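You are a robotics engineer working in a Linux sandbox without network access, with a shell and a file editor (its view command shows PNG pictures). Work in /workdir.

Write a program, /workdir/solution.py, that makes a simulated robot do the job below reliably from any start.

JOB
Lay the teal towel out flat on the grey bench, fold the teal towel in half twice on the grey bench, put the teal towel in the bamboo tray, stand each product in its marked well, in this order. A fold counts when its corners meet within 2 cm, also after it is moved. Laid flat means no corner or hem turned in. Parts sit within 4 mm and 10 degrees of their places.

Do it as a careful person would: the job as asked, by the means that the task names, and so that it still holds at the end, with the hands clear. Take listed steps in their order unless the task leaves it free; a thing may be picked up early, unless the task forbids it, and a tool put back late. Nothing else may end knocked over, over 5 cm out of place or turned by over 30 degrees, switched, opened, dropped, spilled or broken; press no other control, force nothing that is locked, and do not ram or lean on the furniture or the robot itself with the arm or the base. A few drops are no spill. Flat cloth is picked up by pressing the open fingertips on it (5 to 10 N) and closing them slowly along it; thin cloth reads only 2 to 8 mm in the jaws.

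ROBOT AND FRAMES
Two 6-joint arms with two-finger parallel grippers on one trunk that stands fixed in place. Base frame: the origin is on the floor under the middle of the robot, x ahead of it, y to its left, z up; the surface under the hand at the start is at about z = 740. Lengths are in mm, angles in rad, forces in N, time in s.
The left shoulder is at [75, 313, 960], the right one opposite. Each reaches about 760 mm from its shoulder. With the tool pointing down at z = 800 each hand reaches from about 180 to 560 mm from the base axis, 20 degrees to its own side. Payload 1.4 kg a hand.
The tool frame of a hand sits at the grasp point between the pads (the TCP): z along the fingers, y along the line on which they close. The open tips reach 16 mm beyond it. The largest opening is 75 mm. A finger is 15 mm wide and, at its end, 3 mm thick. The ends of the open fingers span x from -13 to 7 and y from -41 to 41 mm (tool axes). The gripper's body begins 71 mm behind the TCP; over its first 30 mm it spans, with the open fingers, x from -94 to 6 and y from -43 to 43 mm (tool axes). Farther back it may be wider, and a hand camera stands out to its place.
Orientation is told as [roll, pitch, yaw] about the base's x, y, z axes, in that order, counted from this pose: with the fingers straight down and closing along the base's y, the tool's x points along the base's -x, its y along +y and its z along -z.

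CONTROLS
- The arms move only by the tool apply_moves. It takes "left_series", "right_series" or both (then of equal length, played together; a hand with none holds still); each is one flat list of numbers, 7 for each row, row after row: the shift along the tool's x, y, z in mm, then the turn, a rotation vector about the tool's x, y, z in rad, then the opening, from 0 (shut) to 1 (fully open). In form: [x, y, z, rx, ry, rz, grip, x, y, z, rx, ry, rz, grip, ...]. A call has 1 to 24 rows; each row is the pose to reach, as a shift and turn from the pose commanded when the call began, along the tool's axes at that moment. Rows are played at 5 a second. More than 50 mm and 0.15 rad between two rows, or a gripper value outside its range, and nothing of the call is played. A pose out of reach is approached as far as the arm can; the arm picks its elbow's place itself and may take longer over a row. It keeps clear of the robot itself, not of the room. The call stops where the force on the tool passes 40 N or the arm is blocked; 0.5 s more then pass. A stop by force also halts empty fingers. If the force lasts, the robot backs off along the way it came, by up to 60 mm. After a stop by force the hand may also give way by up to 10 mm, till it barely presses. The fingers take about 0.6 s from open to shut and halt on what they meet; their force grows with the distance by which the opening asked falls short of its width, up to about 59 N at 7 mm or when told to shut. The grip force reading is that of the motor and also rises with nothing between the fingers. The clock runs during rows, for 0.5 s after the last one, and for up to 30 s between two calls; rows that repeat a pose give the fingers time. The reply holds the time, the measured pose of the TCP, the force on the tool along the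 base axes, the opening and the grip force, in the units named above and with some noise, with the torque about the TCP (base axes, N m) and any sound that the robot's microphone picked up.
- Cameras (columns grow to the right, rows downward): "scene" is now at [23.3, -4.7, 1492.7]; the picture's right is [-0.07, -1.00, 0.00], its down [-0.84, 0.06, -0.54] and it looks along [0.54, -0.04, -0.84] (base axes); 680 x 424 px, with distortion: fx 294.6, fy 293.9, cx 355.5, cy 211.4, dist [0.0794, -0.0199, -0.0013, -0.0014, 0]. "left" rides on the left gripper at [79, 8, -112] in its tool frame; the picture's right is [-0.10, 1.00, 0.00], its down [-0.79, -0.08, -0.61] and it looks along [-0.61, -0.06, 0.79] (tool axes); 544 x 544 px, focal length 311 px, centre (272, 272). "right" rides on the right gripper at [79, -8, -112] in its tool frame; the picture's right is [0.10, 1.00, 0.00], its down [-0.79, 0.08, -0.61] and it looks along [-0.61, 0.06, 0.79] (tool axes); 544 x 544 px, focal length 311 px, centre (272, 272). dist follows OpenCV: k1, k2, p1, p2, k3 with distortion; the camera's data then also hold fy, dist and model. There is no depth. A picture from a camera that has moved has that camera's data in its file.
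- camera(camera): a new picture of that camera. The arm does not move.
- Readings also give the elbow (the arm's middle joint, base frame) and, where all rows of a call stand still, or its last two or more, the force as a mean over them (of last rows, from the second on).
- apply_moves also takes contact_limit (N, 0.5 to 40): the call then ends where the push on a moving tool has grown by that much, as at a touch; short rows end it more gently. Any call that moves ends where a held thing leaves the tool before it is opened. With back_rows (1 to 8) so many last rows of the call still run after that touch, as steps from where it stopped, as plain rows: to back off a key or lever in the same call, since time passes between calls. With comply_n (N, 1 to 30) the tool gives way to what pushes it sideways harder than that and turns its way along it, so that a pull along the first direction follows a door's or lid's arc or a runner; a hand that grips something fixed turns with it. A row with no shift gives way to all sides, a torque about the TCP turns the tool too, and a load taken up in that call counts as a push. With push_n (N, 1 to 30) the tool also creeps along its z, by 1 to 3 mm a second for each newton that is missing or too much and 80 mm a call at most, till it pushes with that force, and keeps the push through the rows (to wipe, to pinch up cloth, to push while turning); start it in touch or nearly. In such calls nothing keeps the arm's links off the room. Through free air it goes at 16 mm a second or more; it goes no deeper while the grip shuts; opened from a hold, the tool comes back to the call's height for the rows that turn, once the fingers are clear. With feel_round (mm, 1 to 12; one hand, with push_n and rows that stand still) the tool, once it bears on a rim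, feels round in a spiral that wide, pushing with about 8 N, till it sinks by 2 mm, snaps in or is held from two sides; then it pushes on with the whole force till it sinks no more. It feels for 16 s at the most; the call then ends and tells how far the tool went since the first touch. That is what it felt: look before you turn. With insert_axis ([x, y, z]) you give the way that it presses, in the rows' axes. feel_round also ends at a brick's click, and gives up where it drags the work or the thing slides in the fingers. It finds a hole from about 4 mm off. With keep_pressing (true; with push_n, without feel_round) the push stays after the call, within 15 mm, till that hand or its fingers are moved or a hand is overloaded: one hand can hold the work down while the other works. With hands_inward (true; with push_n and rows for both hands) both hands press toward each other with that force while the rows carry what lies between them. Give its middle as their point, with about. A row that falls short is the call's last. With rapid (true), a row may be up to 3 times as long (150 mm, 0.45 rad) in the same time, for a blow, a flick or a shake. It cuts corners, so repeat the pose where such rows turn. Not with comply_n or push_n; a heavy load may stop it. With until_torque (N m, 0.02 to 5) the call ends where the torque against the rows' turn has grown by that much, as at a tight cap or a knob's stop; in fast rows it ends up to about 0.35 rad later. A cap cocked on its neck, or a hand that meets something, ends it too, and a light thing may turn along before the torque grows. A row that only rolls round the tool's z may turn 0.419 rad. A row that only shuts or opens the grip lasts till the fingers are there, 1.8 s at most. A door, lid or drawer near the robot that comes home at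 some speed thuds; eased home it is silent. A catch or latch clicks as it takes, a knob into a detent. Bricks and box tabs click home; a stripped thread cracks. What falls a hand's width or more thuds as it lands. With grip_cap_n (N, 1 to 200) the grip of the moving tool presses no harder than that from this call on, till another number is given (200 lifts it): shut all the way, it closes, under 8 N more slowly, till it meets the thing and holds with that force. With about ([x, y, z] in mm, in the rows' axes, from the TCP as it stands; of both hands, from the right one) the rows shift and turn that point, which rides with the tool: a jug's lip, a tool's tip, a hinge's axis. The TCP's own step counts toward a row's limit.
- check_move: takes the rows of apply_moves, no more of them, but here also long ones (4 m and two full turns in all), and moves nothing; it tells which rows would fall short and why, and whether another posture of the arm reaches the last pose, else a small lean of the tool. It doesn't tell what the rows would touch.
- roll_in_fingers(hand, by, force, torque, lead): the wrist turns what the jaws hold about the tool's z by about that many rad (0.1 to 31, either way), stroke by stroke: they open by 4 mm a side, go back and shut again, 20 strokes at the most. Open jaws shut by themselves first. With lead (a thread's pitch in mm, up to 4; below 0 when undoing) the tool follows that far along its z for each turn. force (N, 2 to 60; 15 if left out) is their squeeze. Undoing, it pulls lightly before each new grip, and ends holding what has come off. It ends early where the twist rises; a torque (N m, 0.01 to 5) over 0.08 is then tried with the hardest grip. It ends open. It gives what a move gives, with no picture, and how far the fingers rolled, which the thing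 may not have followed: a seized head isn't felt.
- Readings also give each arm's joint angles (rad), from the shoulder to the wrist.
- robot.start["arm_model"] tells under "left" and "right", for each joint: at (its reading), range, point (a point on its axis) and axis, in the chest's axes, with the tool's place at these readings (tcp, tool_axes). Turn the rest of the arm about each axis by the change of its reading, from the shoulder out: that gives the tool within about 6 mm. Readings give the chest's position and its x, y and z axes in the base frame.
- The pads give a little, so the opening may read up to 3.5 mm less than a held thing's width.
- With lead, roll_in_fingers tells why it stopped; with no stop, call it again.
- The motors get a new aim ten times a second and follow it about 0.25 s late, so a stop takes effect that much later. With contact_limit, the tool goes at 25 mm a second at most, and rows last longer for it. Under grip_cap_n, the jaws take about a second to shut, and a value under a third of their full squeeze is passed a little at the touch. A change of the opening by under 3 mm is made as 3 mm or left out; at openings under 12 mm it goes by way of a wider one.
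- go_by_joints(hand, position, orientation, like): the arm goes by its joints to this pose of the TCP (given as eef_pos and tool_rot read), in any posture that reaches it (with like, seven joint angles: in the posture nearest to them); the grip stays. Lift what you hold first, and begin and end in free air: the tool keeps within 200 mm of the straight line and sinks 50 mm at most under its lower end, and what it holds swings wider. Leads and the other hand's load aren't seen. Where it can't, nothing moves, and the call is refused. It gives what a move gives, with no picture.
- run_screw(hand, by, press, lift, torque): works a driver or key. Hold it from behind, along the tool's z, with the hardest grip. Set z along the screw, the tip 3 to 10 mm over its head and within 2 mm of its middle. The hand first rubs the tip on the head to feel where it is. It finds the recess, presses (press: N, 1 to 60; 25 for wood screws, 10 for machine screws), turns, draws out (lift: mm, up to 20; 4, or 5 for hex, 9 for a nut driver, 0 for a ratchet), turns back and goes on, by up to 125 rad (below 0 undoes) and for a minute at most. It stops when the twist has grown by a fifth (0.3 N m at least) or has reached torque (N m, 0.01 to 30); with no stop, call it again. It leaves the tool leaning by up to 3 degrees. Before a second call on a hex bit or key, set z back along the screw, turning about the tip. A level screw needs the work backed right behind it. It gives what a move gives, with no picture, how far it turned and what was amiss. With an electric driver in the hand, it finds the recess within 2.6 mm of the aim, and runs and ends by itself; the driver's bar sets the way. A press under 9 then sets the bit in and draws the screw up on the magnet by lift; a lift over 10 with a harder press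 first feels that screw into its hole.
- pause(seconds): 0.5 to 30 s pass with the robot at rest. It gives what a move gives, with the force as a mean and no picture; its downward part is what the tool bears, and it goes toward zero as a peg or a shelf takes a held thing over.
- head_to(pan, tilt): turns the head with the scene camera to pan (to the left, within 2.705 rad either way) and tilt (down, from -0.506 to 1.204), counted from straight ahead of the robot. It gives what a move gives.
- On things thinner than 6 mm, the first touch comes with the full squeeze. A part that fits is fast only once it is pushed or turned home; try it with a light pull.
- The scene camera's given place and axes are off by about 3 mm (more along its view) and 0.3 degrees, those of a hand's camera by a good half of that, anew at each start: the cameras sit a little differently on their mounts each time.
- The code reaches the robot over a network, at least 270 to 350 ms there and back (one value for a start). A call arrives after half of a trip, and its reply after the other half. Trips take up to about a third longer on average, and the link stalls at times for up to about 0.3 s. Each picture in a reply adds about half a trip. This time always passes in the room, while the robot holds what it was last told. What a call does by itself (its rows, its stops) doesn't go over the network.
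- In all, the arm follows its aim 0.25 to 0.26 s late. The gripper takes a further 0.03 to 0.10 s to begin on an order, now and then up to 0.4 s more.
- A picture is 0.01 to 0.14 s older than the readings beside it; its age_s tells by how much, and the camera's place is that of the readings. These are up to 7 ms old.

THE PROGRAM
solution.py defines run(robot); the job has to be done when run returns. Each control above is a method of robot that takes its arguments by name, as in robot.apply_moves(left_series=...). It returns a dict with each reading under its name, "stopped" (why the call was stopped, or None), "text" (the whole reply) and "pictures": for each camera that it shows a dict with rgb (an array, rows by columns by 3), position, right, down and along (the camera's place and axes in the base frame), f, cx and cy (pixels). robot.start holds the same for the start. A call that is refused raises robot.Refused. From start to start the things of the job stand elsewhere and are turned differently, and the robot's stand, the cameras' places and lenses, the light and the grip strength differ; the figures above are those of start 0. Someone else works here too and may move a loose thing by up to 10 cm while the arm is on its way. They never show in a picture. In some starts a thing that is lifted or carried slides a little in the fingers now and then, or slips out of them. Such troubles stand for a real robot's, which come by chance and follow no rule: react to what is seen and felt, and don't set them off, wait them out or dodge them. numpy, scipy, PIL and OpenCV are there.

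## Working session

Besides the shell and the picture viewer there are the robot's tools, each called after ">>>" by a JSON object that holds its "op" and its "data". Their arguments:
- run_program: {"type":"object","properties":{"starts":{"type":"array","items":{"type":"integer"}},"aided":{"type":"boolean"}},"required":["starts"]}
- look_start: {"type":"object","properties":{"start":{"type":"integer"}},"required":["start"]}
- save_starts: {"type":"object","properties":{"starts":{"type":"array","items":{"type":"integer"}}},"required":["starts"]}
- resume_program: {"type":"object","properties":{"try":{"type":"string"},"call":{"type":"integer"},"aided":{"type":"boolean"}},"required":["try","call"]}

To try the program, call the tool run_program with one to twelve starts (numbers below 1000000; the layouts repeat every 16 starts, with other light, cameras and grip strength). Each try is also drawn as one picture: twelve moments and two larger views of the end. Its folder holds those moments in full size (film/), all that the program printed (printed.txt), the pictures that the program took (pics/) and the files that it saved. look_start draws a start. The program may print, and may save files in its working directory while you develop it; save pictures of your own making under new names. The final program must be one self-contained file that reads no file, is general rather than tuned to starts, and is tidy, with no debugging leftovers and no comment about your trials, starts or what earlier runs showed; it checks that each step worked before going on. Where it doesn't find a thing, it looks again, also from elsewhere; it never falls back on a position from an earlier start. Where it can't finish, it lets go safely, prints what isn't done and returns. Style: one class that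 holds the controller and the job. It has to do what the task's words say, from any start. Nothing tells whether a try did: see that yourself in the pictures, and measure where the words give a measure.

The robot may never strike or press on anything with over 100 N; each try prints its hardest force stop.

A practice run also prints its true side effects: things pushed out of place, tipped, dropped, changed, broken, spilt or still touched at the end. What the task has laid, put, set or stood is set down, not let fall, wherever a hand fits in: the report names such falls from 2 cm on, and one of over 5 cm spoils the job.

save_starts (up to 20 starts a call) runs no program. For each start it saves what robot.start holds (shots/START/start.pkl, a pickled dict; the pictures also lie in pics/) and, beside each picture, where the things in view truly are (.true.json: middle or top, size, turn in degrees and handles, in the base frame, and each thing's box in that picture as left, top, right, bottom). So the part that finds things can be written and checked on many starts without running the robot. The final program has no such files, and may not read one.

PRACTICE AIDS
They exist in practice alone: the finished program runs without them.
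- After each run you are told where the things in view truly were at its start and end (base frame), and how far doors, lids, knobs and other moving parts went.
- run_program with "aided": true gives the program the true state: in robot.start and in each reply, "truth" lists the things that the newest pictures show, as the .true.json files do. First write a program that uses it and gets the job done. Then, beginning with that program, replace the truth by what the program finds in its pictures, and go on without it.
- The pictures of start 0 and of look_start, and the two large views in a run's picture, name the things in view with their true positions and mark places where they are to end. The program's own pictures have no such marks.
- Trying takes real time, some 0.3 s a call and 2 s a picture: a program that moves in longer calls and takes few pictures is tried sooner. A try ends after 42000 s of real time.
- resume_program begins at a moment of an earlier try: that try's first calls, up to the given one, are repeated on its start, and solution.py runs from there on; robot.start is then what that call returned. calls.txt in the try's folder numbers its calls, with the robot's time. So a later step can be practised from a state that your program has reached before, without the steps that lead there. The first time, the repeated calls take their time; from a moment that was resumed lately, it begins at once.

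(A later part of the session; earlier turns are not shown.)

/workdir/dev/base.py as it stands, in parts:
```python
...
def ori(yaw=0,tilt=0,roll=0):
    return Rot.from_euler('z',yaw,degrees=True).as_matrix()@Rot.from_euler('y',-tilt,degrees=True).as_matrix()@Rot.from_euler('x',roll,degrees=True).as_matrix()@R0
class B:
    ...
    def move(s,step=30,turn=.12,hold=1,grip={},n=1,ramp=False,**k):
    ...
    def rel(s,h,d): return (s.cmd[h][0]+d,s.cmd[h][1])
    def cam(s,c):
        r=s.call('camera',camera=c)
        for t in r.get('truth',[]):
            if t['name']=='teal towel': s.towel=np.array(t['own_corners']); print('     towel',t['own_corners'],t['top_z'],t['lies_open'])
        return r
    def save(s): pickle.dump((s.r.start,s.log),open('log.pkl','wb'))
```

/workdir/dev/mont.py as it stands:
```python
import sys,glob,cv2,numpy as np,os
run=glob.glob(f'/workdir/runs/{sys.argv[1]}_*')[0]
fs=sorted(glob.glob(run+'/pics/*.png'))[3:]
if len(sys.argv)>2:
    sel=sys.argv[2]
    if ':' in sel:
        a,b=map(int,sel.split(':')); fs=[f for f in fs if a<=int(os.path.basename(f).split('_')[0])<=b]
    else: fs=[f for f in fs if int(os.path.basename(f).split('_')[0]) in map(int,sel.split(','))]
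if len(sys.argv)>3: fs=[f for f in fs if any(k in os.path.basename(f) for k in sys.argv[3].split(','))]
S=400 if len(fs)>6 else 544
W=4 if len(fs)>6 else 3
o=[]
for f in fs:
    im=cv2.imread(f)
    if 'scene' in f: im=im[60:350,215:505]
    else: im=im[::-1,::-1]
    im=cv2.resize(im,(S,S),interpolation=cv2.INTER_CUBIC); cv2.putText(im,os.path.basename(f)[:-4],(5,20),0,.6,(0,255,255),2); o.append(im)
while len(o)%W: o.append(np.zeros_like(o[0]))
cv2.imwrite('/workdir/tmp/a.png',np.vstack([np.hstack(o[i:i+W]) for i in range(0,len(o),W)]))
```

View /workdir/tmp/a.png

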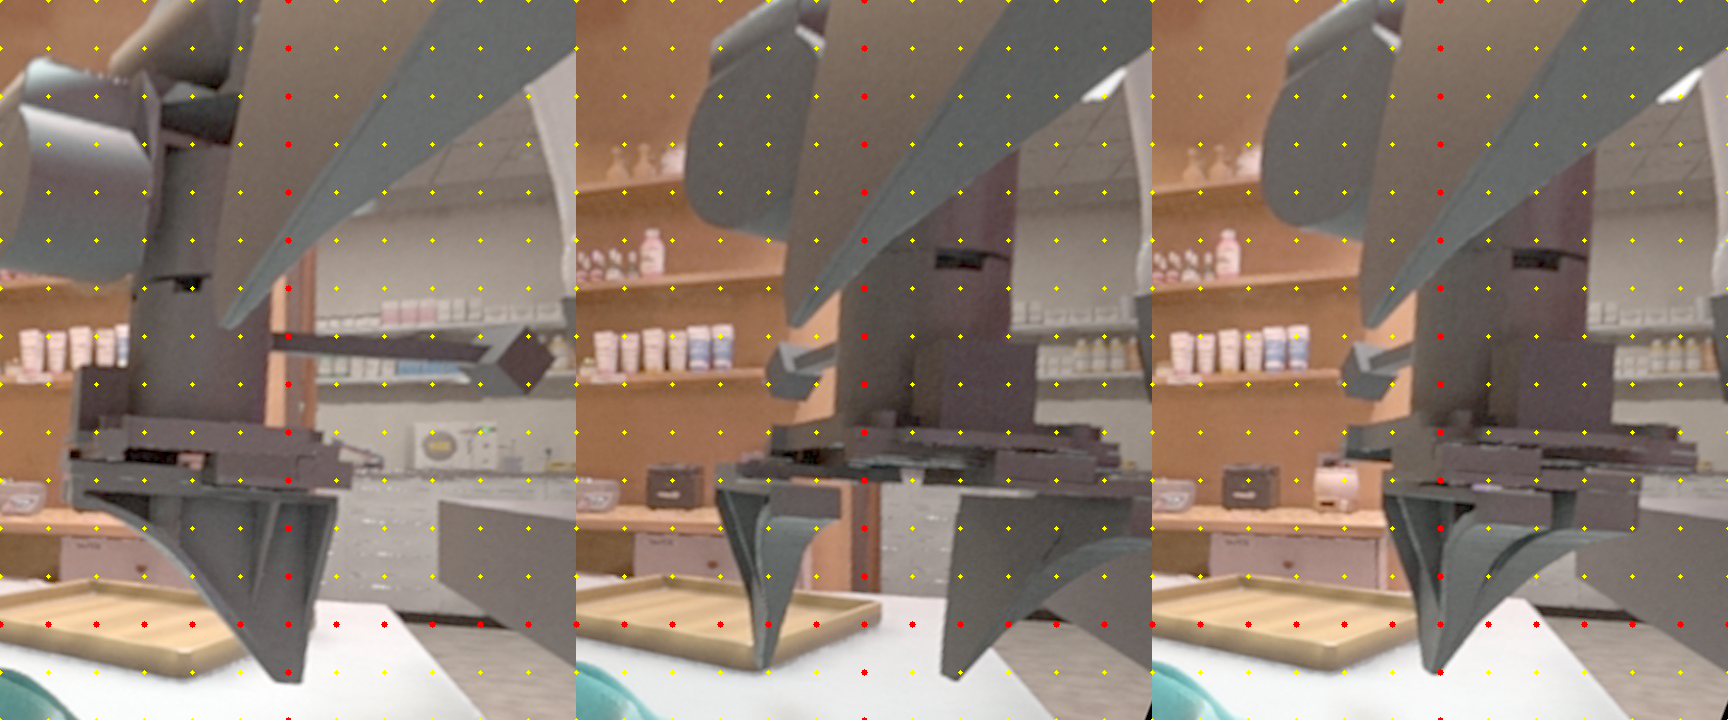

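```bash
cd /workdir; cat dev/base.py > solution.py; cat >> solution.py <<'EOF'
def chk(b,h,poses):
    p0,Rm=b.cmd[h]; rows=[]
    for p,R in poses: rows+=[*map(float,Rm.T@(np.array(p)-p0)),*map(float,Rot.from_matrix(Rm.T@R).as_rotvec()),1.]
    t=b.r.check_move(**{h+'_series':rows})['text']; return t
def run(robot):
    b=B(robot)
    b.move(left=([330,250,930],ori(0)),right=([350,-100,850],ori(0)))
    for y in(-100,-280):
      for yaw,tilt in((0,0),(0,20),(0,40),(90,0),(45,0),(0,-20)):
        print(y,yaw,tilt,chk(b,'right',[([400,y,745],ori(yaw,tilt))]+[([x,y,745],ori(yaw,tilt)) for x in range(340,150,-10)]))
    b.move(right=([301,-33,800],ori(-20,5)),grip={'right':.5})
    b.move(right=([301,-33,770],ori(-20,5)))
    b.cam('right')
    b.move(right=b.rel('right',[0,0,-28]),step=5,hold=2)
    b.cam('right')
    b.move(grip={'right':0},hold=6,grip_cap_n=6)
    b.cam('right')
    b.move(grip={'right':0},hold=2,grip_cap_n=200)
    b.move(right=b.rel('right',[0,0,60]),step=10)
    b.cam('right');b.cam('scene')
    b.move(right=b.rel('right',[0,-50,150]),step=20)
    b.cam('right');b.cam('scene');b.cam('left')
    b.save()
EOF
```

```text
(no output)
```

>>> {"op": "run_program", "data": {"starts": [0], "aided": true}}

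```text
start 0: the program ran to its end; ended at 29 s after 28 calls; force stops 0; side effects: facial teal towel is still touched; picture: runs/006_start0/film.png
truly, at the start (base frame, mm): teal towel middle [404.0, 1.0, 758.0], its own corners [[280.0, -23.0, 743.0], [403.0, -98.0, 743.0], [526.0, -28.0, 743.0], [370.0, 110.0, 743.0]], 35% lying open; grey bench top [600.0, -55.0, 740.0], turned -90.0 degrees; facial tray top [399.0, -414.0, 745.0], turned -112.0 degrees; facial caddy middle [657.0, 210.0, 750.0], turned 38.0 degrees; small cleanser bottle middle [473.0, 266.0, 792.0], turned -85.0 degrees; small toner bottle middle [478.0, 198.0, 788.0], turned -85.0 degrees; small serum bottle middle [467.0, 334.0, 781.0], turned -85.0 degrees; small mask jar middle [410.0, 193.0, 769.0], turned -85.0 degrees; small cream jar middle [399.0, 328.0, 768.0], turned -85.0 degrees; small eye gel vial middle [405.0, 261.0, 776.0], turned -85.0 degrees; goods board middle [439.0, 263.0, 744.0], turned -85.0 degrees; bamboo tray middle [399.0, -414.0, 751.0], turned -112.0 degrees
truly, at the end (base frame, mm): teal towel middle [392.0, -26.0, 789.0], its own corners [[279.0, -63.0, 929.0], [396.0, -101.0, 743.0], [535.0, -20.0, 743.0], [287.0, 49.0, 743.0]], 37% lying open; grey bench top [600.0, -55.0, 740.0], turned -90.0 degrees; facial tray top [399.0, -414.0, 745.0], turned -112.0 degrees; facial caddy middle [657.0, 210.0, 750.0], turned 38.0 degrees; small cleanser bottle middle [473.0, 266.0, 792.0], turned -85.0 degrees; small toner bottle middle [478.0, 198.0, 788.0], turned -85.0 degrees; small serum bottle middle [467.0, 334.0, 781.0], turned -85.0 degrees; small mask jar middle [410.0, 193.0, 769.0], turned -85.0 degrees; small cream jar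 middle [399.0, 328.0, 768.0], turned -85.0 degrees; small eye gel vial middle [405.0, 261.0, 776.0], turned -85.0 degrees; goods board middle [439.0, 263.0, 744.0], turned -85.0 degrees; bamboo tray middle [399.0, -414.0, 751.0], turned -112.0 degrees
y_moves t=1.5 clock 10.9 stopped None []
    right at [299.7 -31.3 772. ] err [-1.3  1.7  2. ] [0.3 0.4 0.1] F [0.2, 0.2, 0.1] q [0.764, 0.621, 0.0, 1.873, 0.611, 1.641, 1.11] gap 38.1 0.0
4 camera t=1.2 clock None stopped None ['right']
     towel [[280.0, -23.0, 743.0], [403.0, -98.0, 743.0], [526.0, -28.0, 743.0], [370.0, 110.0, 743.0]] 801.0 0.35
5 apply_moves t=7.3 clock 14.0 stopped None []
    right at [301.8 -29.5 760.3] err [ 0.8  3.5 18.3] [0.7 0.1 0.3] F [-2.6, -1.5, 11.2] q [0.764, 0.653, 0.0, 1.878, 0.565, 1.639, 1.107] gap 37.1 0.5
6 camera t=1.9 clock None stopped None ['right']
     towel [[282.0, -22.0, 742.0], [403.0, -98.0, 743.0], [526.0, -28.0, 743.0], [370.0, 110.0, 743.0]] 801.0 0.36
7 apply_moves t=19.5 clock 19.0 stopped None []
    right at [301.2 -30.1 759.8] err [ 0.2  2.9 17.8] [0.4 0.3 0.4] F [-1.0, 0.0, 11.3] q [0.764, 0.658, 0.0, 1.873, 0.571, 1.639, 1.105] gap 4.2 7.0
8 camera t=2.8 clock None stopped None ['right']
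     towel [[281.0, -15.0, 741.0], [403.0, -98.0, 743.0], [526.0, -28.0, 743.0], [370.0, 110.0, 743.0]] 801.0 0.34
9 apply_moves t=7.5 clock 21.1 stopped None []
    right at [301.  -30.1 759.8] err [ 0.   2.9 17.8] [0.4 0.3 0.4] F [-1.1, -1.0, 11.9] q [0.764, 0.656, 0.0, 1.874, 0.571, 1.639, 1.105] gap 2.8 58.5
10 apply_moves t=10.4 clock 23.4 stopped None []
    right at [299.7 -32.  799.3] err [-1.3  1.  -2.7] [0.4 0.5 0.1] F [0.0, 0.2, -0.6] q [0.763, 0.56, 0.0, 1.845, 0.7, 1.639, 1.108] gap 2.8 59.0
11 camera t=1.8 clock None stopped None ['right']
     towel [[280.0, -16.0, 779.0], [403.0, -99.0, 743.0], [526.0, -28.0, 743.0], [370.0, 110.0, 743.0]] 801.0 0.35
12 camera t=2.7 clock None stopped None ['scene']
     towel [[280.0, -16.0, 779.0], [403.0, -99.0, 743.0], [526.0, -28.0, 743.0], [370.0, 110.0, 743.0]] 801.0 0.35
13 apply_moves t=11.3 clock 27.1 stopped None []
    right at [299.3 -80.8 948.4] err [-1.7  2.2 -3.6] [ 0.1  0.4 -0.2] F [-0.2, 0.7, -0.6] q [0.661, 0.251, 0.0, 1.656, 1.192, 1.639, 1.012] gap 2.8 59.0
14 camera t=2.1 clock None stopped None ['right']
     towel [[278.0, -63.0, 929.0], [396.0, -101.0, 743.0], [535.0, -20.0, 743.0], [287.0, 49.0, 743.0]] 941.0 0.37
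15 camera t=3.2 clock None stopped None ['scene']
     towel [[278.0, -63.0, 929.0], [396.0, -101.0, 743.0], [535.0, -20.0, 743.0], [287.0, 49.0, 743.0]] 941.0 0.37
16 camera t=2.6 clock None stopped None ['left']
     towel [[279.0, -63.0, 929.0], [396.0, -101.0, 743.0], [535.0, -20.0, 743.0], [287.0, 49.0, 743.0]] 941.0 0.37
```

```bash
cd /workdir; head -n 40 runs/006_start0/printed.txt | cut -c1-250; python3 dev/mont.py 006
```

```text
1 apply_moves t=2.8 clock 2.9 stopped None []
    left at [328.9 251.  929.9] err [-1.1  1.  -0.1] [ 0.2  0.3 -0.1] F [-1.7, 0.7, -0.4] q [0.157, 0.194, 0.0, 1.813, 1.141, 1.573, 0.155] gap 74.9 0.0
    right at [349.6 -99.  852. ] err [-0.4  1.   2. ] [-0.3 -0.4 -0. ] F [-0.4, 0.4, 1.0] q [0.546, 0.536, 0.0, 1.658, 0.946, 1.58, 0.546] gap 74.9 0.1
-100 0 0 right hand would fall short: row 11, 12, 13, 14, 15, 16, 17, 18, 19, 20 (row 11: the arm would meet the robot's body; short by 8.0 mm and 0.0 rad; no clear posture reaches the last pose from here; it does with the tool turned by [0.0, 0.262,
-100 0 20 right hand would fall short: row 7, 8, 9, 10, 11, 12, 13, 14, 15, 16, 17, 18, 19, 20 (row 7: the arm would meet the robot's body; short by 12.0 mm and 0.0 rad; no clear posture reaches the last pose from here)
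-100 0 40 right hand would fall short: row 5, 6, 7, 8, 9, 10, 11, 12, 13, 14, 15, 16, 17, 18, 19, 20 (row 5: the arm would meet the robot's body; short by 6.0 mm and 0.0 rad; no clear posture reaches the last pose from here)
-100 90 0 right hand would fall short: row 14, 15, 16, 17, 18, 19, 20 (row 14: the arm would meet the robot's body; short by 7.0 mm and 0.0 rad; no clear posture reaches the last pose from here)
-100 45 0 right hand would fall short: row 14, 15, 16, 17, 18, 19, 20 (row 14: the arm would meet the robot's body; short by 11.0 mm and 0.0 rad; no clear posture reaches the last pose from here)
-100 0 -20 every row is in reach
-280 0 0 right hand would fall short: row 11, 12, 13, 14, 15, 16, 17, 18, 19, 20 (row 11: the arm would meet the robot's body; short by 8.0 mm and 0.0 rad; no clear posture reaches the last pose from here; it does with the tool turned by [-0.367, 0.3
-280 0 20 right hand would fall short: row 7, 8, 9, 10, 11, 12, 13, 14, 15, 16, 17, 18, 19, 20 (row 7: the arm would meet the robot's body; short by 13.0 mm and 0.0 rad; no clear posture reaches the last pose from here)
-280 0 40 right hand would fall short: row 5, 6, 7, 8, 9, 10, 11, 12, 13, 14, 15, 16, 17, 18, 19, 20 (row 5: the arm would meet the robot's body; short by 6.0 mm and 0.0 rad; no clear posture reaches the last pose from here)
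-280 90 0 right hand would fall short: row 14, 15, 16, 17, 18, 19, 20 (row 14: the arm would meet the robot's body; short by 7.0 mm and 0.0 rad; no clear posture reaches the last pose from here)
-280 45 0 right hand would fall short: row 14, 15, 16, 17, 18, 19, 20 (row 14: the arm would meet the robot's body; short by 11.0 mm and 0.0 rad; no clear posture reaches the last pose from here)
-280 0 -20 every row is in reach
2 apply_moves t=1.6 clock 9.7 stopped None []
    right at [299.9 -30.3 802.9] err [-1.1  2.7  2.9] [0.5 0.3 0.2] F [0.2, -0.6, 1.0] q [0.766, 0.552, 0.0, 1.841, 0.707, 1.641, 1.11] gap 38.1 0.2
3 apply_moves t=1.5 clock 10.9 stopped None []
    right at [299.7 -31.3 772. ] err [-1.3  1.7  2. ] [0.3 0.4 0.1] F [0.2, 0.2, 0.1] q [0.764, 0.621, 0.0, 1.873, 0.611, 1.641, 1.11] gap 38.1 0.0
4 camera t=1.2 clock None stopped None ['right']
     towel [[280.0, -23.0, 743.0], [403.0, -98.0, 743.0], [526.0, -28.0, 743.0], [370.0, 110.0, 743.0]] 801.0 0.35
5 apply_moves t=7.3 clock 14.0 stopped None []
    right at [301.8 -29.5 760.3] err [ 0.8  3.5 18.3] [0.7 0.1 0.3] F [-2.6, -1.5, 11.2] q [0.764, 0.653, 0.0, 1.878, 0.565, 1.639, 1.107] gap 37.1 0.5
6 camera t=1.9 clock None stopped None ['right']
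     towel [[282.0, -22.0, 742.0], [403.0, -98.0, 743.0], [526.0, -28.0, 743.0], [370.0, 110.0, 743.0]] 801.0 0.36
7 apply_moves t=19.5 clock 19.0 stopped None []
    right at [301.2 -30.1 759.8] err [ 0.2  2.9 17.8] [0.4 0.3 0.4] F [-1.0, 0.0, 11.3] q [0.764, 0.658, 0.0, 1.873, 0.571, 1.639, 1.105] gap 4.2 7.0
8 camera t=2.8 clock None stopped None ['right']
     towel [[281.0, -15.0, 741.0], [403.0, -98.0, 743.0], [526.0, -28.0, 743.0], [370.0, 110.0, 743.0]] 801.0 0.34
9 apply_moves t=7.5 clock 21.1 stopped None []
    right at [301.  -30.1 759.8] err [ 0.   2.9 17.8] [0.4 0.3 0.4] F [-1.1, -1.0, 11.9] q [0.764, 0.656, 0.0, 1.874, 0.571, 1.639, 1.105] gap 2.8 58.5
10 apply_moves t=10.4 clock 23.4 stopped None []
    right at [299.7 -32.  799.3] err [-1.3  1.  -2.7] [0.4 0.5 0.1] F [0.0, 0.2, -0.6] q [0.763, 0.56, 0.0, 1.845, 0.7, 1.639, 1.108] gap 2.8 59.0
11 camera t=1.8 clock None stopped None ['right']
     towel [[280.0, -16.0, 779.0], [403.0, -99.0, 743.0], [526.0, -28.0, 743.0], [370.0, 110.0, 743.0]] 801.0 0.35
12 camera t=2.7 clock None stopped None ['scene']
     towel [[280.0, -16.0, 779.0], [403.0, -99.0, 743.0], [526.0, -28.0, 743.0], [370.0, 110.0, 743.0]] 801.0 0.35
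13 apply_moves t=11.3 clock 27.1 stopped None []
    right at [299.3 -80.8 948.4] err [-1.7  2.2 -3.6] [ 0.1  0.4 -0.2] F [-0.2, 0.7, -0.6] q [0.661, 0.251, 0.0, 1.656, 1.192, 1.639, 1.012] gap 2.8 59.0
14 camera t=2.1 clock None stopped None ['right']
```

View /workdir/tmp/a.png

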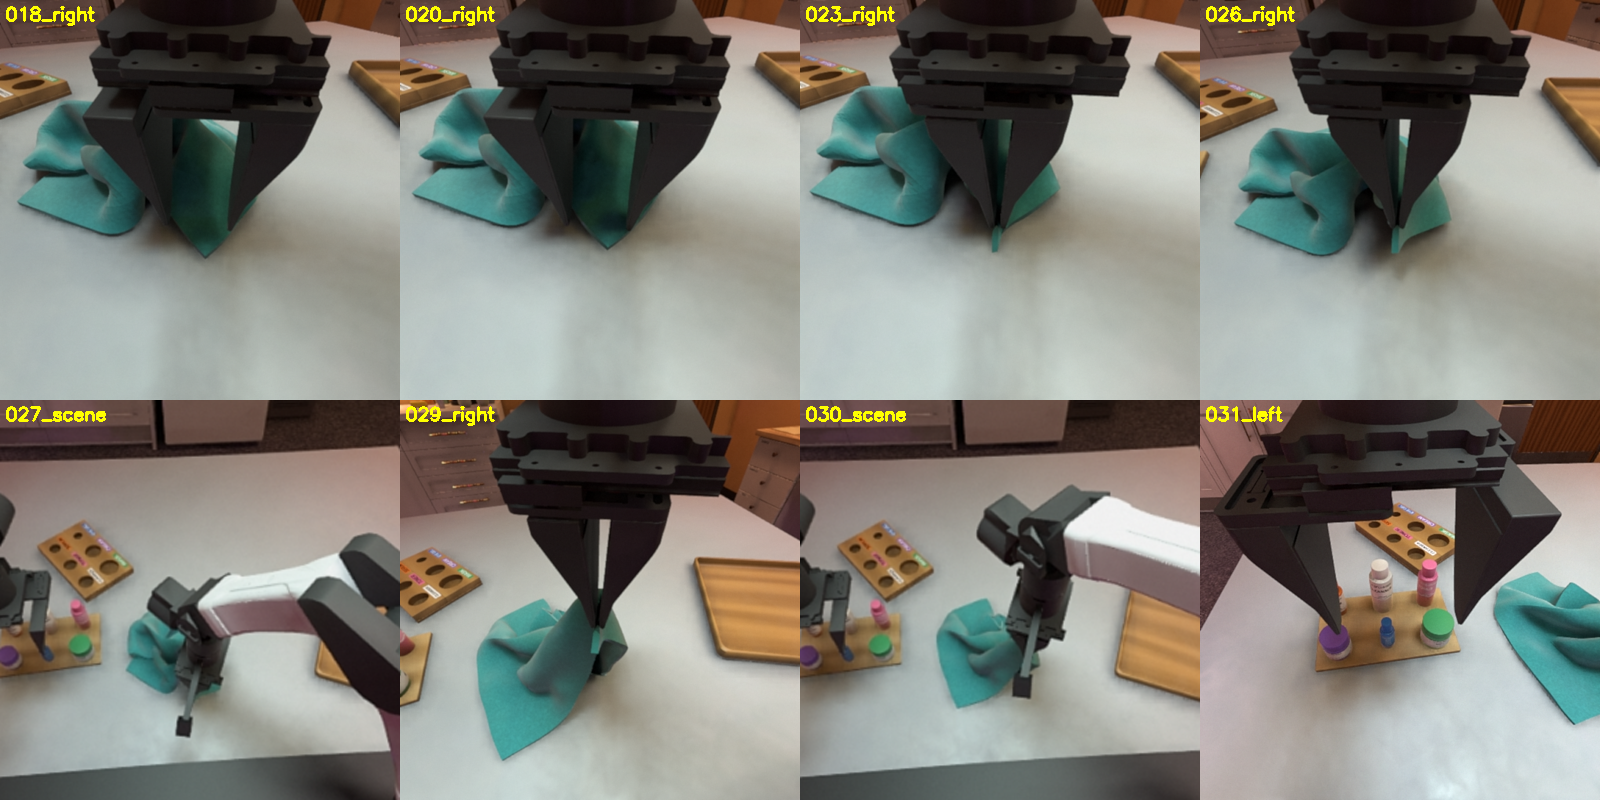

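```bash
cd /workdir; cat > dev/base.py <<'EOF'
import pickle, time
import numpy as np, cv2
from scipy.spatial.transform import Rotation as Rot
np.set_printoptions(suppress=True,linewidth=200)
R0=np.diag([-1.,1.,-1.])
H=('left','right')
def rot(rpy): return Rot.from_euler('xyz',rpy).as_matrix()@R0
def ori(yaw=0,tilt=0,roll=0):
    return Rot.from_euler('z',yaw,degrees=True).as_matrix()@Rot.from_euler('y',-tilt,degrees=True).as_matrix()@Rot.from_euler('x',roll,degrees=True).as_matrix()@R0
def u(a): return np.array([np.cos(np.radians(a)),np.sin(np.radians(a)),0])
class B:
    def __init__(s,robot):
        s.r=robot; s.last=robot.start; s.log=[]; s.n=0
        if 'left_eef_pos' not in s.last: s.last=robot.pause(seconds=.5)
        s.grip={h:(s.last[h+'_finger_gap']/75 if s.last[h+'_finger_force']<10 else 0) for h in H}
        s.grip={h:min(1,g) for h,g in s.grip.items()}
        s.cmd={h:s.pose(h) for h in H}
    def pose(s,h): return np.array(s.last[h+'_eef_pos']),rot(s.last[h+'_tool_rot'])
    def call(s,name,**k):
        t=time.time()
        r=getattr(s.r,name)(**k)
        if 'left_eef_pos' in r: s.last=r
        s.log.append((name,k,r,dict(s.cmd))); 
        if name!='camera': print(len(s.log),name,'t=%.1f'%(time.time()-t),'clock',r.get('clock'),r.get('stopped') or '')
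        if name=='apply_moves':
            x=[l for l in r['text'].split('\n') if not l.startswith(('left_','right_','clock','chest','head','left joints','right joints'))]
            if x: print('     >>',x)
        return r
    def path(s,step=30,turn=.12,hold=1,grip={},**k):
        T={h:k.pop(h) for h in H if h in k}
        for h in grip: T.setdefault(h,[s.cmd[h]]*max([1]+[len(v) for v in T.values()]))
        s.grip.update(grip)
        rows={h:[] for h in T}; cur=dict(s.cmd)
        for i in range(len(next(iter(T.values())))):
            n=1;D={}
            for h in T:
                p,R=T[h][i]; R=cur[h][1] if R is None else R
                d=np.array(p,float)-cur[h][0]; w=Rot.from_matrix(R@cur[h][1].T).as_rotvec(); D[h]=d,w
                n=max(n,int(np.ceil(np.linalg.norm(d)/step)),int(np.ceil(np.linalg.norm(w)/turn)))
            for h,(d,w) in D.items():
                rows[h]+=[(cur[h][0]+d*f,Rot.from_rotvec(w*f).as_matrix()@cur[h][1]) for f in np.arange(1,n+1)/n]; cur[h]=rows[h][-1]
        for h in T: rows[h]+=[rows[h][-1]]*hold
        N=len(rows[h])
        for i in range(0,N,24):
            a={}
            for h in T:
                p0,Rm=s.cmd[h]
                a[h+'_series']=[float(v) for p,R in rows[h][i:i+24] for v in [*(Rm.T@(p-p0)),*Rot.from_matrix(Rm.T@R).as_rotvec(),s.grip[h]]]
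                s.cmd[h]=rows[h][i:i+24][-1]
            r=s.call('apply_moves',**a,**k)
            bad=r['stopped'] or 'out of reach' in r['text']
            if bad: break
        for h in T:
            p,R=s.cmd[h]
            p1,R1=s.pose(h); print('   ',h,'at',p1,'err',(p1-p).round(1),np.degrees(Rot.from_matrix(R1@R.T).as_rotvec()).round(1),'F',r[h+'_contact_force'],'gap',r[h+'_finger_gap'],r[h+'_finger_force'])
            if bad: s.cmd[h]=s.pose(h)
        return r
    def move(s,**k): return s.path(**{a:([v] if a in H else v) for a,v in k.items()})
    def rel(s,h,d): return (s.cmd[h][0]+d,s.cmd[h][1])
    def cam(s,*cs):
      for c in cs:
        r=s.call('camera',camera=c)
        for t in r.get('truth',[]):
            if t['name']=='teal towel':
                s.towel=np.array(t['own_corners']); msg=(len(s.log),'towel',s.towel.astype(int).tolist(),t['top_z'],t['lies_open'])
      print(*msg)
      return r
    def pinch(s,gap=38,depth=16,**k):
        "k: hand=(xy,R)"
        s.move(grip={h:gap/75 for h in k},**{h:([*p[:2],800],R) for h,(p,R) in k.items()})
        s.move(**{h:([*p[:2],772],R) for h,(p,R) in k.items()})
        s.move(step=8,hold=1,**{h:([*(2*np.array(p[:2])-s.pose(h)[0][:2]),759-depth],R) for h,(p,R) in k.items()})
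        if s.pics: s.cam(*k)
        s.move(grip={h:0 for h in k},hold=2,grip_cap_n=s.cap)
        if s.cap<200: s.move(grip={h:0 for h in k},hold=0,grip_cap_n=200)
    pics=True;cap=6
    def save(s): pickle.dump((s.r.start,s.log),open('log.pkl','wb'))
EOF
cat dev/base.py > solution.py; cat >> solution.py <<'EOF'
def run(robot):
    b=B(robot)
    b.move(left=([300,330,930],ori(0)),right=([301,-60,850],ori(-20,5)))
    b.pinch(right=([301,-33],ori(-20,5)))
    b.path(right=[([301,-33,820],None),([300,-150,920],ori(10,5))],step=20)
    b.cam('scene')
    c=b.towel[3]; e=b.towel[0]-c
    a=np.degrees(np.arctan2(e[1],e[0]))+50; print('yaw',a)
    b.move(left=([*(c+25*u(a))[:2],860],ori(a,0)))
    b.cam('left')
    b.pinch(left=(c+25*u(a),ori(a,0)))
    b.move(left=b.rel('left',[0,0,60]),step=20)
    b.cam('scene','left')
    b.path(left=[([330,80,930],ori(-35,10)),([420,85,1060],ori(-35,40)),([520,85,1060],ori(-30,45))],right=[([330,-160,930],ori(25,10)),([420,-170,1060],ori(25,40)),([520,-170,1060],ori(25,45))],step=20,hold=3)
    b.cam('scene','left','right')
    b.path(left=[([500,85,1000],ori(-30,35)),([370,85,850],ori(-40,10)),([280,85,790],ori(-45,0)),([255,85,765],ori(-45,0))],right=[([500,-170,1000],ori(30,35)),([370,-170,850],ori(40,10)),([280,-170,790],ori(45,0)),([255,-170,765],ori(45,0))],step=20)
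    b.cam('scene','left','right')
    b.move(grip={'left':.5,'right':.5},hold=2)
    b.move(left=b.rel('left',[0,0,100]),right=b.rel('right',[0,0,100]))
    b.cam('left','right')
    b.move(left=([250,400,950],ori(0)),right=([250,-400,950],ori(0)))
    b.cam('scene')
    b.save()
EOF
```

```text
(no output)
```

>>> {"op": "run_program", "data": {"starts": [0], "aided": true}}

```text
start 0: the program ran to its end; ended at 54 s after 34 calls; force stops 0; side effects: none; picture: runs/007_start0/film.png
truly, at the start (base frame, mm): teal towel middle [404.0, 1.0, 758.0], its own corners [[280.0, -23.0, 743.0], [403.0, -98.0, 743.0], [526.0, -28.0, 743.0], [370.0, 110.0, 743.0]], 35% lying open; grey bench top [600.0, -55.0, 740.0], turned -90.0 degrees; facial tray top [399.0, -414.0, 745.0], turned -112.0 degrees; facial caddy middle [657.0, 210.0, 750.0], turned 38.0 degrees; small cleanser bottle middle [473.0, 266.0, 792.0], turned -85.0 degrees; small toner bottle middle [478.0, 198.0, 788.0], turned -85.0 degrees; small serum bottle middle [467.0, 334.0, 781.0], turned -85.0 degrees; small mask jar middle [410.0, 193.0, 769.0], turned -85.0 degrees; small cream jar middle [399.0, 328.0, 768.0], turned -85.0 degrees; small eye gel vial middle [405.0, 261.0, 776.0], turned -85.0 degrees; goods board middle [439.0, 263.0, 744.0], turned -85.0 degrees; bamboo tray middle [399.0, -414.0, 751.0], turned -112.0 degrees
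truly, at the end (base frame, mm): teal towel middle [440.0, -148.0, 756.0], its own corners [[247.0, -175.0, 745.0], [481.0, -245.0, 743.0], [467.0, -11.0, 743.0], [513.0, -191.0, 768.0]], 41% lying open; grey bench top [600.0, -55.0, 740.0], turned -90.0 degrees; facial tray top [399.0, -414.0, 745.0], turned -112.0 degrees; facial caddy middle [657.0, 210.0, 750.0], turned 38.0 degrees; small cleanser bottle middle [473.0, 266.0, 792.0], turned -85.0 degrees; small toner bottle middle [478.0, 198.0, 788.0], turned -85.0 degrees; small serum bottle middle [467.0, 334.0, 781.0], turned -85.0 degrees; small mask jar middle [410.0, 193.0, 769.0], turned -85.0 degrees; small cream jar middle [399.0, 328.0, 768.0], turned -85.0 degrees; small eye gel vial middle [405.0, 261.0, 776.0], turned -85.0 degrees; bamboo tray middle [399.0, -414.0, 751.0], turned -112.0 degrees; goods board middle [439.0, 263.0, 744.0], turned -85.0 degrees
 arm can: row 1 (row 1: the arm would meet the other arm; short by 9.0 mm and 0.0 rad)']
    left at [300.5  18.3 862. ] err [ -0.8  -0.6 119. ] [-0.5 -0.1  0. ] F [-0.6, 0.5, -0.1] gap 38.1 0.1
15 towel [[279, -146, 896], [404, -106, 743], [537, -12, 743], [282, 35, 743]] 908.0 0.41
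16 apply_moves t=11.3 clock 28.1 
    left at [299.7  18.5 860.8] err [-0.8  0.2 -1.2] [ 0.5 -0.   0.2] F [-0.1, 0.1, 0.3] gap 0.0 34.1
17 apply_moves t=3.4 clock 29.2 
    left at [299.7  18.5 860.8] err [-0.8  0.2 -1.2] [ 0.5 -0.   0.2] F [0.7, -1.1, 1.2] gap 0.0 34.0
18 apply_moves t=3.3 clock 30.2 
     >> ['left hand out of reach, approached as far as the arm can: row 1 (row 1: the arm would meet the other arm; short by 10.0 mm and 0.0 rad)']
    left at [298.4  19.8 865.9] err [ -2.1   1.5 -56.1] [0.9 0.4 0.1] F [0.1, 0.4, -1.3] gap 0.0 33.9
20 towel [[280, -146, 897], [404, -106, 743], [537, -12, 743], [282, 35, 743]] 908.0 0.41
21 apply_moves t=18.3 clock 36.5 
    left at [ 517.6   84.7 1065.7] err [-2.4 -0.3  5.7] [-0.1 -0.2 -0.2] F [-2.7, 1.3, -0.8] gap 0.0 33.6
    right at [ 517.2 -171.2 1057.8] err [-2.8 -1.2 -2.2] [-0.4  1.  -0.2] F [0.4, -0.2, 0.0] gap 3.5 23.3
24 towel [[511, -169, 1036], [518, -195, 788], [482, -16, 743], [578, -140, 814]] 1074.0 0.22
25 apply_moves t=21.1 clock 43.6 
    left at [257.5  84.1 770.8] err [ 2.5 -0.9  5.8] [-0.6 -0.2  0. ] F [0.7, 0.7, 0.7] gap 0.0 34.0
    right at [ 259.1 -167.3  767.7] err [4.1 2.7 2.7] [ 0.8 -0.7 -0.2] F [-0.1, 0.3, 1.3] gap 3.5 22.6
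28 towel [[245, -177, 746], [481, -245, 743], [467, -11, 743], [511, -192, 770]] 798.0 0.4
29 apply_moves t=4.4 clock 47.0 
    left at [256.9  85.  769.7] err [1.9 0.  4.7] [-0.6 -0.2  0. ] F [0.4, -0.2, 0.5] gap 38.1 0.1
    right at [ 258.  -168.7  767. ] err [3.  1.3 2. ] [ 0.4 -0.4 -0.2] F [0.0, -1.3, 0.4] gap 37.4 0.0
30 apply_moves t=1.8 clock 48.9 
    left at [256.5  85.2 866.2] err [1.5 0.2 1.2] [-0.4  0.  -0. ] F [0.6, 1.7, -4.3] gap 38.1 0.0
    right at [ 254.7 -170.9  863.5] err [-0.3 -0.9 -1.5] [ 0.   0.2 -0.1] F [0.5, -0.6, -0.9] gap 37.4 0.2
32 towel [[247, -175, 745], [481, -245, 743], [467, -11, 743], [513, -191, 768]] 797.0 0.41
33 apply_moves t=3.0 clock 53.4 
    left at [253.7 399.1 951. ] err [ 3.7 -0.9  1. ] [-0.2 -0.4 -0. ] F [-4.0, -4.2, -2.6] gap 38.1 0.2
    right at [ 249.7 -401.   949. ] err [-0.3 -1.  -1. ] [-0.2 -0.1 -0. ] F [-0.1, 0.4, -0.2] gap 37.4 0.1
34 towel [[247, -175, 745], [481, -245, 743], [467, -11, 743], [513, -191, 768]] 797.0 0.41
```

```bash
cd /workdir; head -n 48 runs/007_start0/printed.txt | cut -c1-250; python3 dev/mont.py 007
```

```text
1 apply_moves t=2.0 clock 2.3 
    left at [299.7 330.7 932.3] err [-0.3  0.7  2.3] [ 0.2 -0.1 -0.1] F [0.0, 0.4, 0.7] gap 74.9 0.0
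    right at [301.3 -58.1 852. ] err [0.3 1.9 2. ] [0.3 0.2 0.7] F [-0.6, 0.0, 1.0] gap 74.9 0.1
2 apply_moves t=1.3 clock 3.8 
    right at [298.5 -34.1 800.7] err [-2.5 -1.1  0.7] [-0.   0.5  0.4] F [-1.4, -2.2, 0.5] gap 38.1 0.2
3 apply_moves t=1.6 clock 5.2 
    right at [301.6 -31.7 774.1] err [0.6 1.3 2.1] [0.3 0.1 0.3] F [0.3, 0.1, 0.3] gap 38.1 0.0
4 apply_moves t=4.8 clock 7.1 
    right at [301.5 -31.4 760.4] err [ 1.1  2.9 17.4] [0.4 0.  0.3] F [-2.1, -2.3, 10.4] gap 38.1 0.8
5 towel [[280, -23, 743], [403, -98, 743], [526, -28, 743], [370, 110, 743]] 801.0 0.35
6 apply_moves t=15.0 clock 11.3 
    right at [300.7 -31.9 759.8] err [ 0.3  2.4 16.8] [0.5 0.3 0.4] F [-0.8, -1.3, 11.6] gap 3.5 24.4
7 apply_moves t=4.4 clock 12.4 
    right at [300.7 -31.9 759.8] err [ 0.3  2.4 16.8] [0.5 0.3 0.4] F [-1.2, -2.4, 11.1] gap 3.5 24.7
8 apply_moves t=13.9 clock 15.8 
    right at [ 300.5 -150.2  917.1] err [ 0.5 -0.2 -2.9] [-0.2  0.2 -0.5] F [0.3, 0.3, -0.8] gap 3.1 22.6
9 towel [[279, -146, 896], [404, -106, 743], [537, -12, 743], [282, 35, 743]] 908.0 0.41
yaw -40.94956685643582
10 apply_moves t=11.1 clock 19.7 
    left at [301.1  18.  863.4] err [ 0.2 -0.6  3.4] [-0.7 -0.4  0.3] F [0.9, -0.3, 0.4] gap 74.9 0.1
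11 towel [[279, -146, 896], [404, -106, 743], [537, -12, 743], [282, 35, 743]] 908.0 0.41
12 apply_moves t=4.8 clock 21.7 
     >> ['left hand out of reach, approached as far as the arm can: row 1 (row 1: the arm would meet the other arm; short by 29.0 mm and 0.0 rad)']
    left at [300.5  18.3 862. ] err [-0.4 -0.3 62. ] [-0.6 -0.2  0. ] F [-0.5, 1.2, -0.8] gap 38.1 0.0
13 apply_moves t=3.6 clock 22.8 
     >> ['left hand out of reach, approached as far as the arm can: row 1 (row 1: the arm would meet the other arm; short by 22.0 mm and 0.0 rad)']
    left at [300.5  18.3 862. ] err [-0.4 -0.3 90. ] [-0.5 -0.1  0. ] F [-0.4, 0.6, 0.8] gap 38.1 0.1
14 apply_moves t=3.1 clock 23.9 
     >> ['left hand out of reach, approached as far as the arm can: row 1 (row 1: the arm would meet the other arm; short by 9.0 mm and 0.0 rad)']
    left at [300.5  18.3 862. ] err [ -0.8  -0.6 119. ] [-0.5 -0.1  0. ] F [-0.6, 0.5, -0.1] gap 38.1 0.1
15 towel [[279, -146, 896], [404, -106, 743], [537, -12, 743], [282, 35, 743]] 908.0 0.41
16 apply_moves t=11.3 clock 28.1 
    left at [299.7  18.5 860.8] err [-0.8  0.2 -1.2] [ 0.5 -0.   0.2] F [-0.1, 0.1, 0.3] gap 0.0 34.1
17 apply_moves t=3.4 clock 29.2 
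    left at [299.7  18.5 860.8] err [-0.8  0.2 -1.2] [ 0.5 -0.   0.2] F [0.7, -1.1, 1.2] gap 0.0 34.0
18 apply_moves t=3.3 clock 30.2 
     >> ['left hand out of reach, approached as far as the arm can: row 1 (row 1: the arm would meet the other arm; short by 10.0 mm and 0.0 rad)']
    left at [298.4  19.8 865.9] err [ -2.1   1.5 -56.1] [0.9 0.4 0.1] F [0.1, 0.4, -1.3] gap 0.0 33.9
20 towel [[280, -146, 897], [404, -106, 743], [537, -12, 743], [282, 35, 743]] 908.0 0.41
21 apply_moves t=18.3 clock 36.5 
    left at [ 517.6   84.7 1065.7] err [-2.4 -0.3  5.7] [-0.1 -0.2 -0.2] F [-2.7, 1.3, -0.8] gap 0.0 33.6
    right at [ 517.2 -171.2 1057.8] err [-2.8 -1.2 -2.2] [-0.4  1.  -0.2] F [0.4, -0.2, 0.0] gap 3.5 23.3
24 towel [[511, -169, 1036], [518, -195, 788], [482, -16, 743], [578, -140, 814]] 1074.0 0.22
25 apply_moves t=21.1 clock 43.6 
    left at [257.5  84.1 770.8] err [ 2.5 -0.9  5.8] [-0.6 -0.2  0. ] F [0.7, 0.7, 0.7] gap 0.0 34.0
    right at [ 259.1 -167.3  767.7] err [4.1 2.7 2.7] [ 0.8 -0.7 -0.2] F [-0.1, 0.3, 1.3] gap 3.5 22.6
28 towel [[245, -177, 746], [481, -245, 743], [467, -11, 743], [511, -192, 770]] 798.0 0.4
29 apply_moves t=4.4 clock 47.0 
```

View /workdir/tmp/a.png

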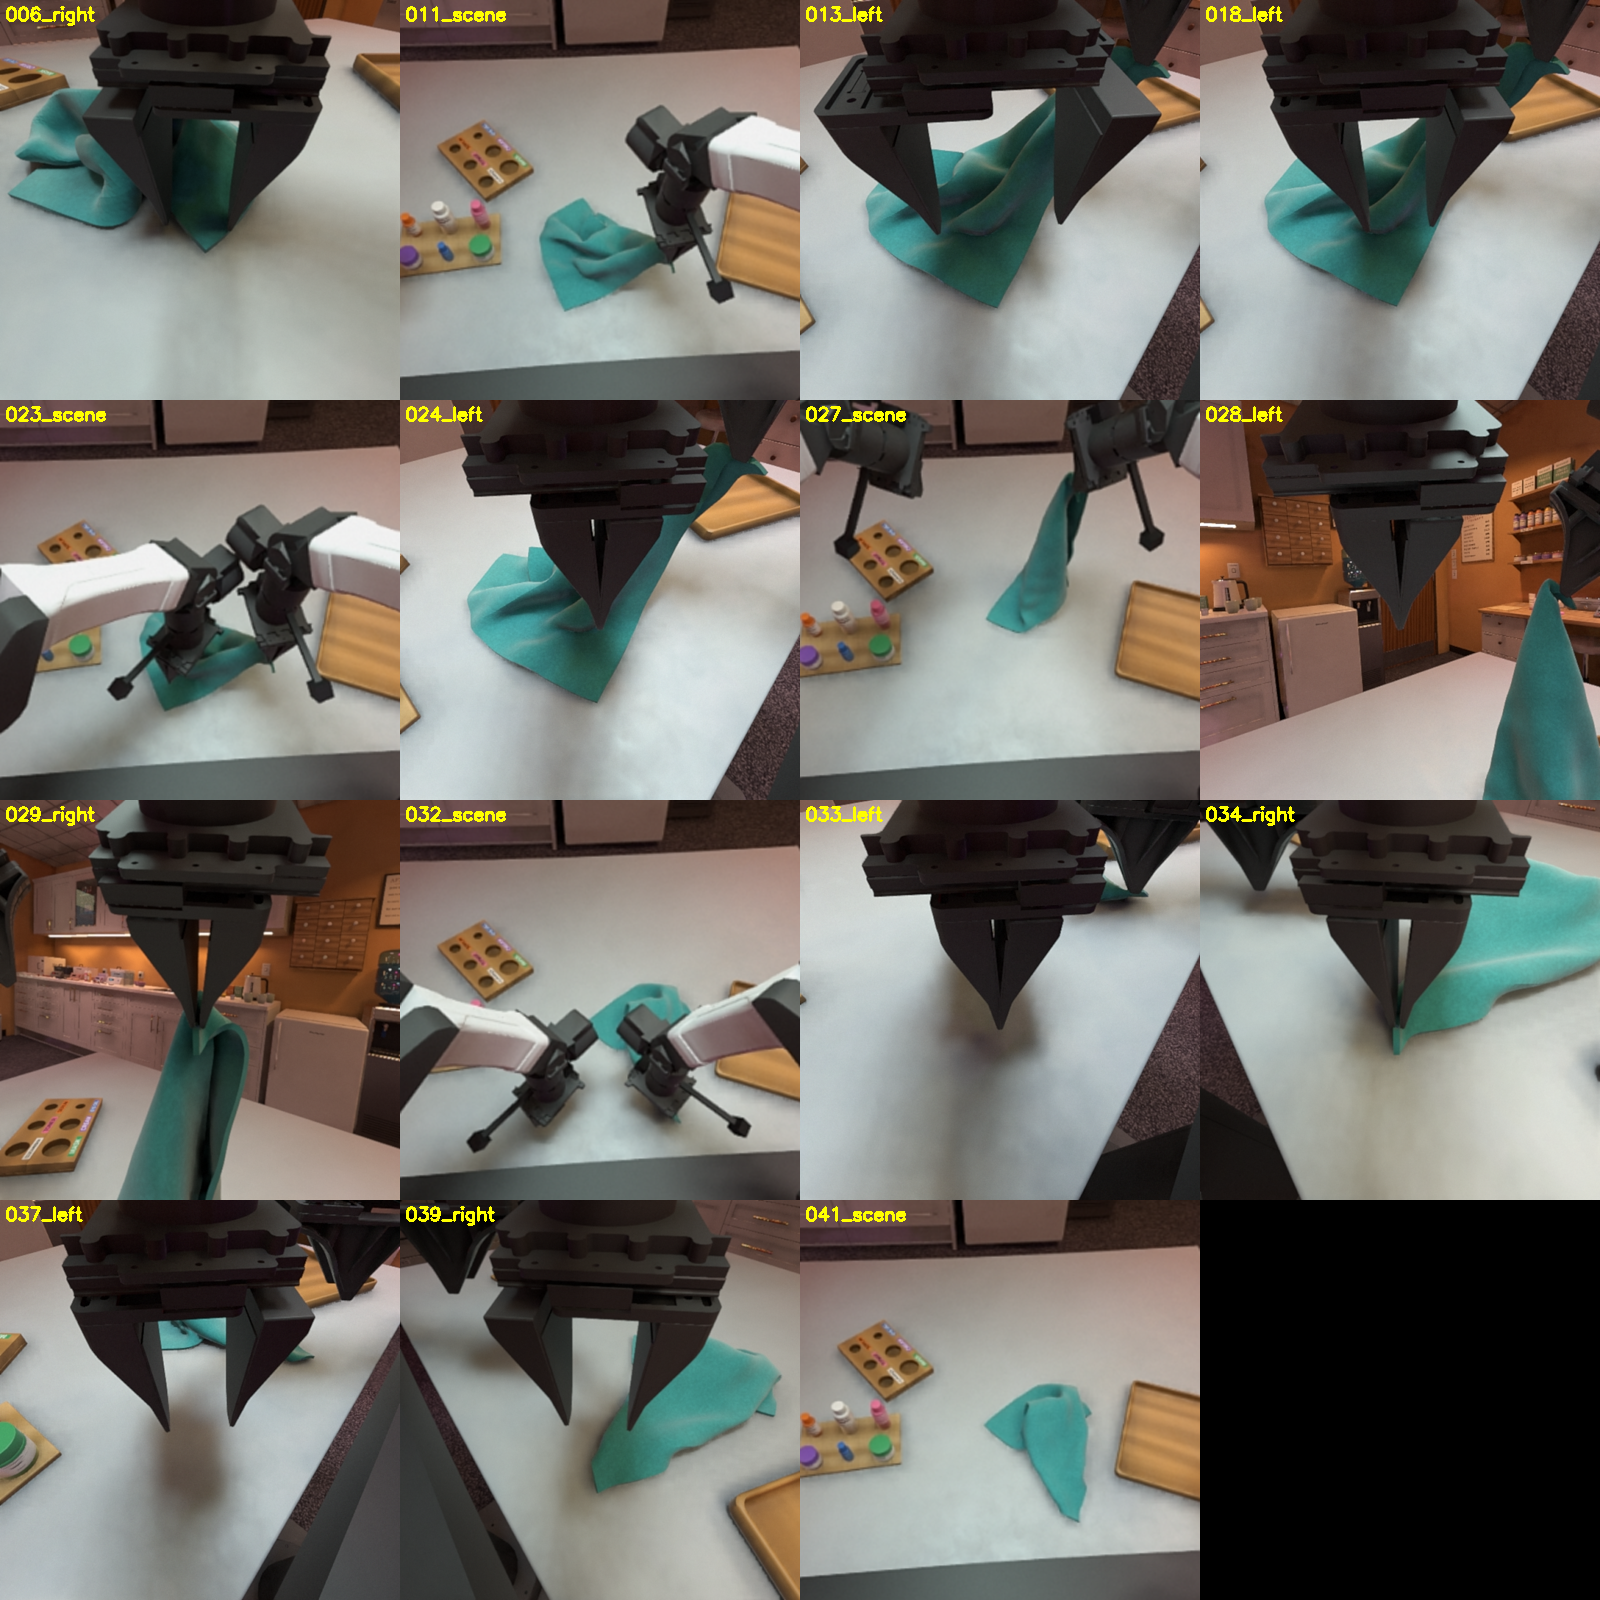

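```bash
cd /workdir; cat dev/base.py > solution.py; cat >> solution.py <<'EOF'
def run(robot):
    b=B(robot); b.cap=200
    b.move(left=([300,330,930],ori(0)),right=([301,-60,850],ori(-20,5)))
    b.pinch(right=([301,-33],ori(-20,5)))
    b.path(right=[([301,-33,820],None),([300,-150,860],ori(30,5)),([300,-215,810],ori(60,25))],step=20)
    b.cam('scene')
    c=b.towel[3]; e=b.towel[0]-c
    a=np.degrees(np.arctan2(e[1],e[0]))+45; print('yaw',a)
    b.move(left=([*(c+25*u(a))[:2],820],ori(a,10)))
    b.cam('left')
    b.pinch(left=(c+25*u(a),ori(a,10)))
    b.move(left=b.rel('left',[0,0,60]),step=20)
    b.cam('scene','left')
    b.path(left=[([330,70,930],ori(-45,10)),([420,85,1060],ori(-45,30)),([520,85,1060],ori(-35,45))],right=[([330,-170,930],ori(45,10)),([420,-170,1060],ori(45,30)),([520,-170,1060],ori(35,45))],step=20,hold=3)
    b.cam('scene','left','right')
    b.path(left=[([500,85,1000],ori(-35,35)),([370,85,850],ori(-45,10)),([280,85,790],ori(-45,0)),([255,85,765],ori(-45,0))],right=[([500,-170,1000],ori(35,35)),([370,-170,850],ori(45,10)),([280,-170,790],ori(45,0)),([255,-170,765],ori(45,0))],step=20)
    b.cam('scene','left','right')
    b.move(grip={'left':.5,'right':.5},hold=2)
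    b.move(left=b.rel('left',[0,0,100]),right=b.rel('right',[0,0,100]))
    b.cam('left','right')
    b.move(left=([250,400,950],ori(0)),right=([250,-400,950],ori(0)))
    b.cam('scene')
    b.save()
EOF
```

```text
(no output)
```

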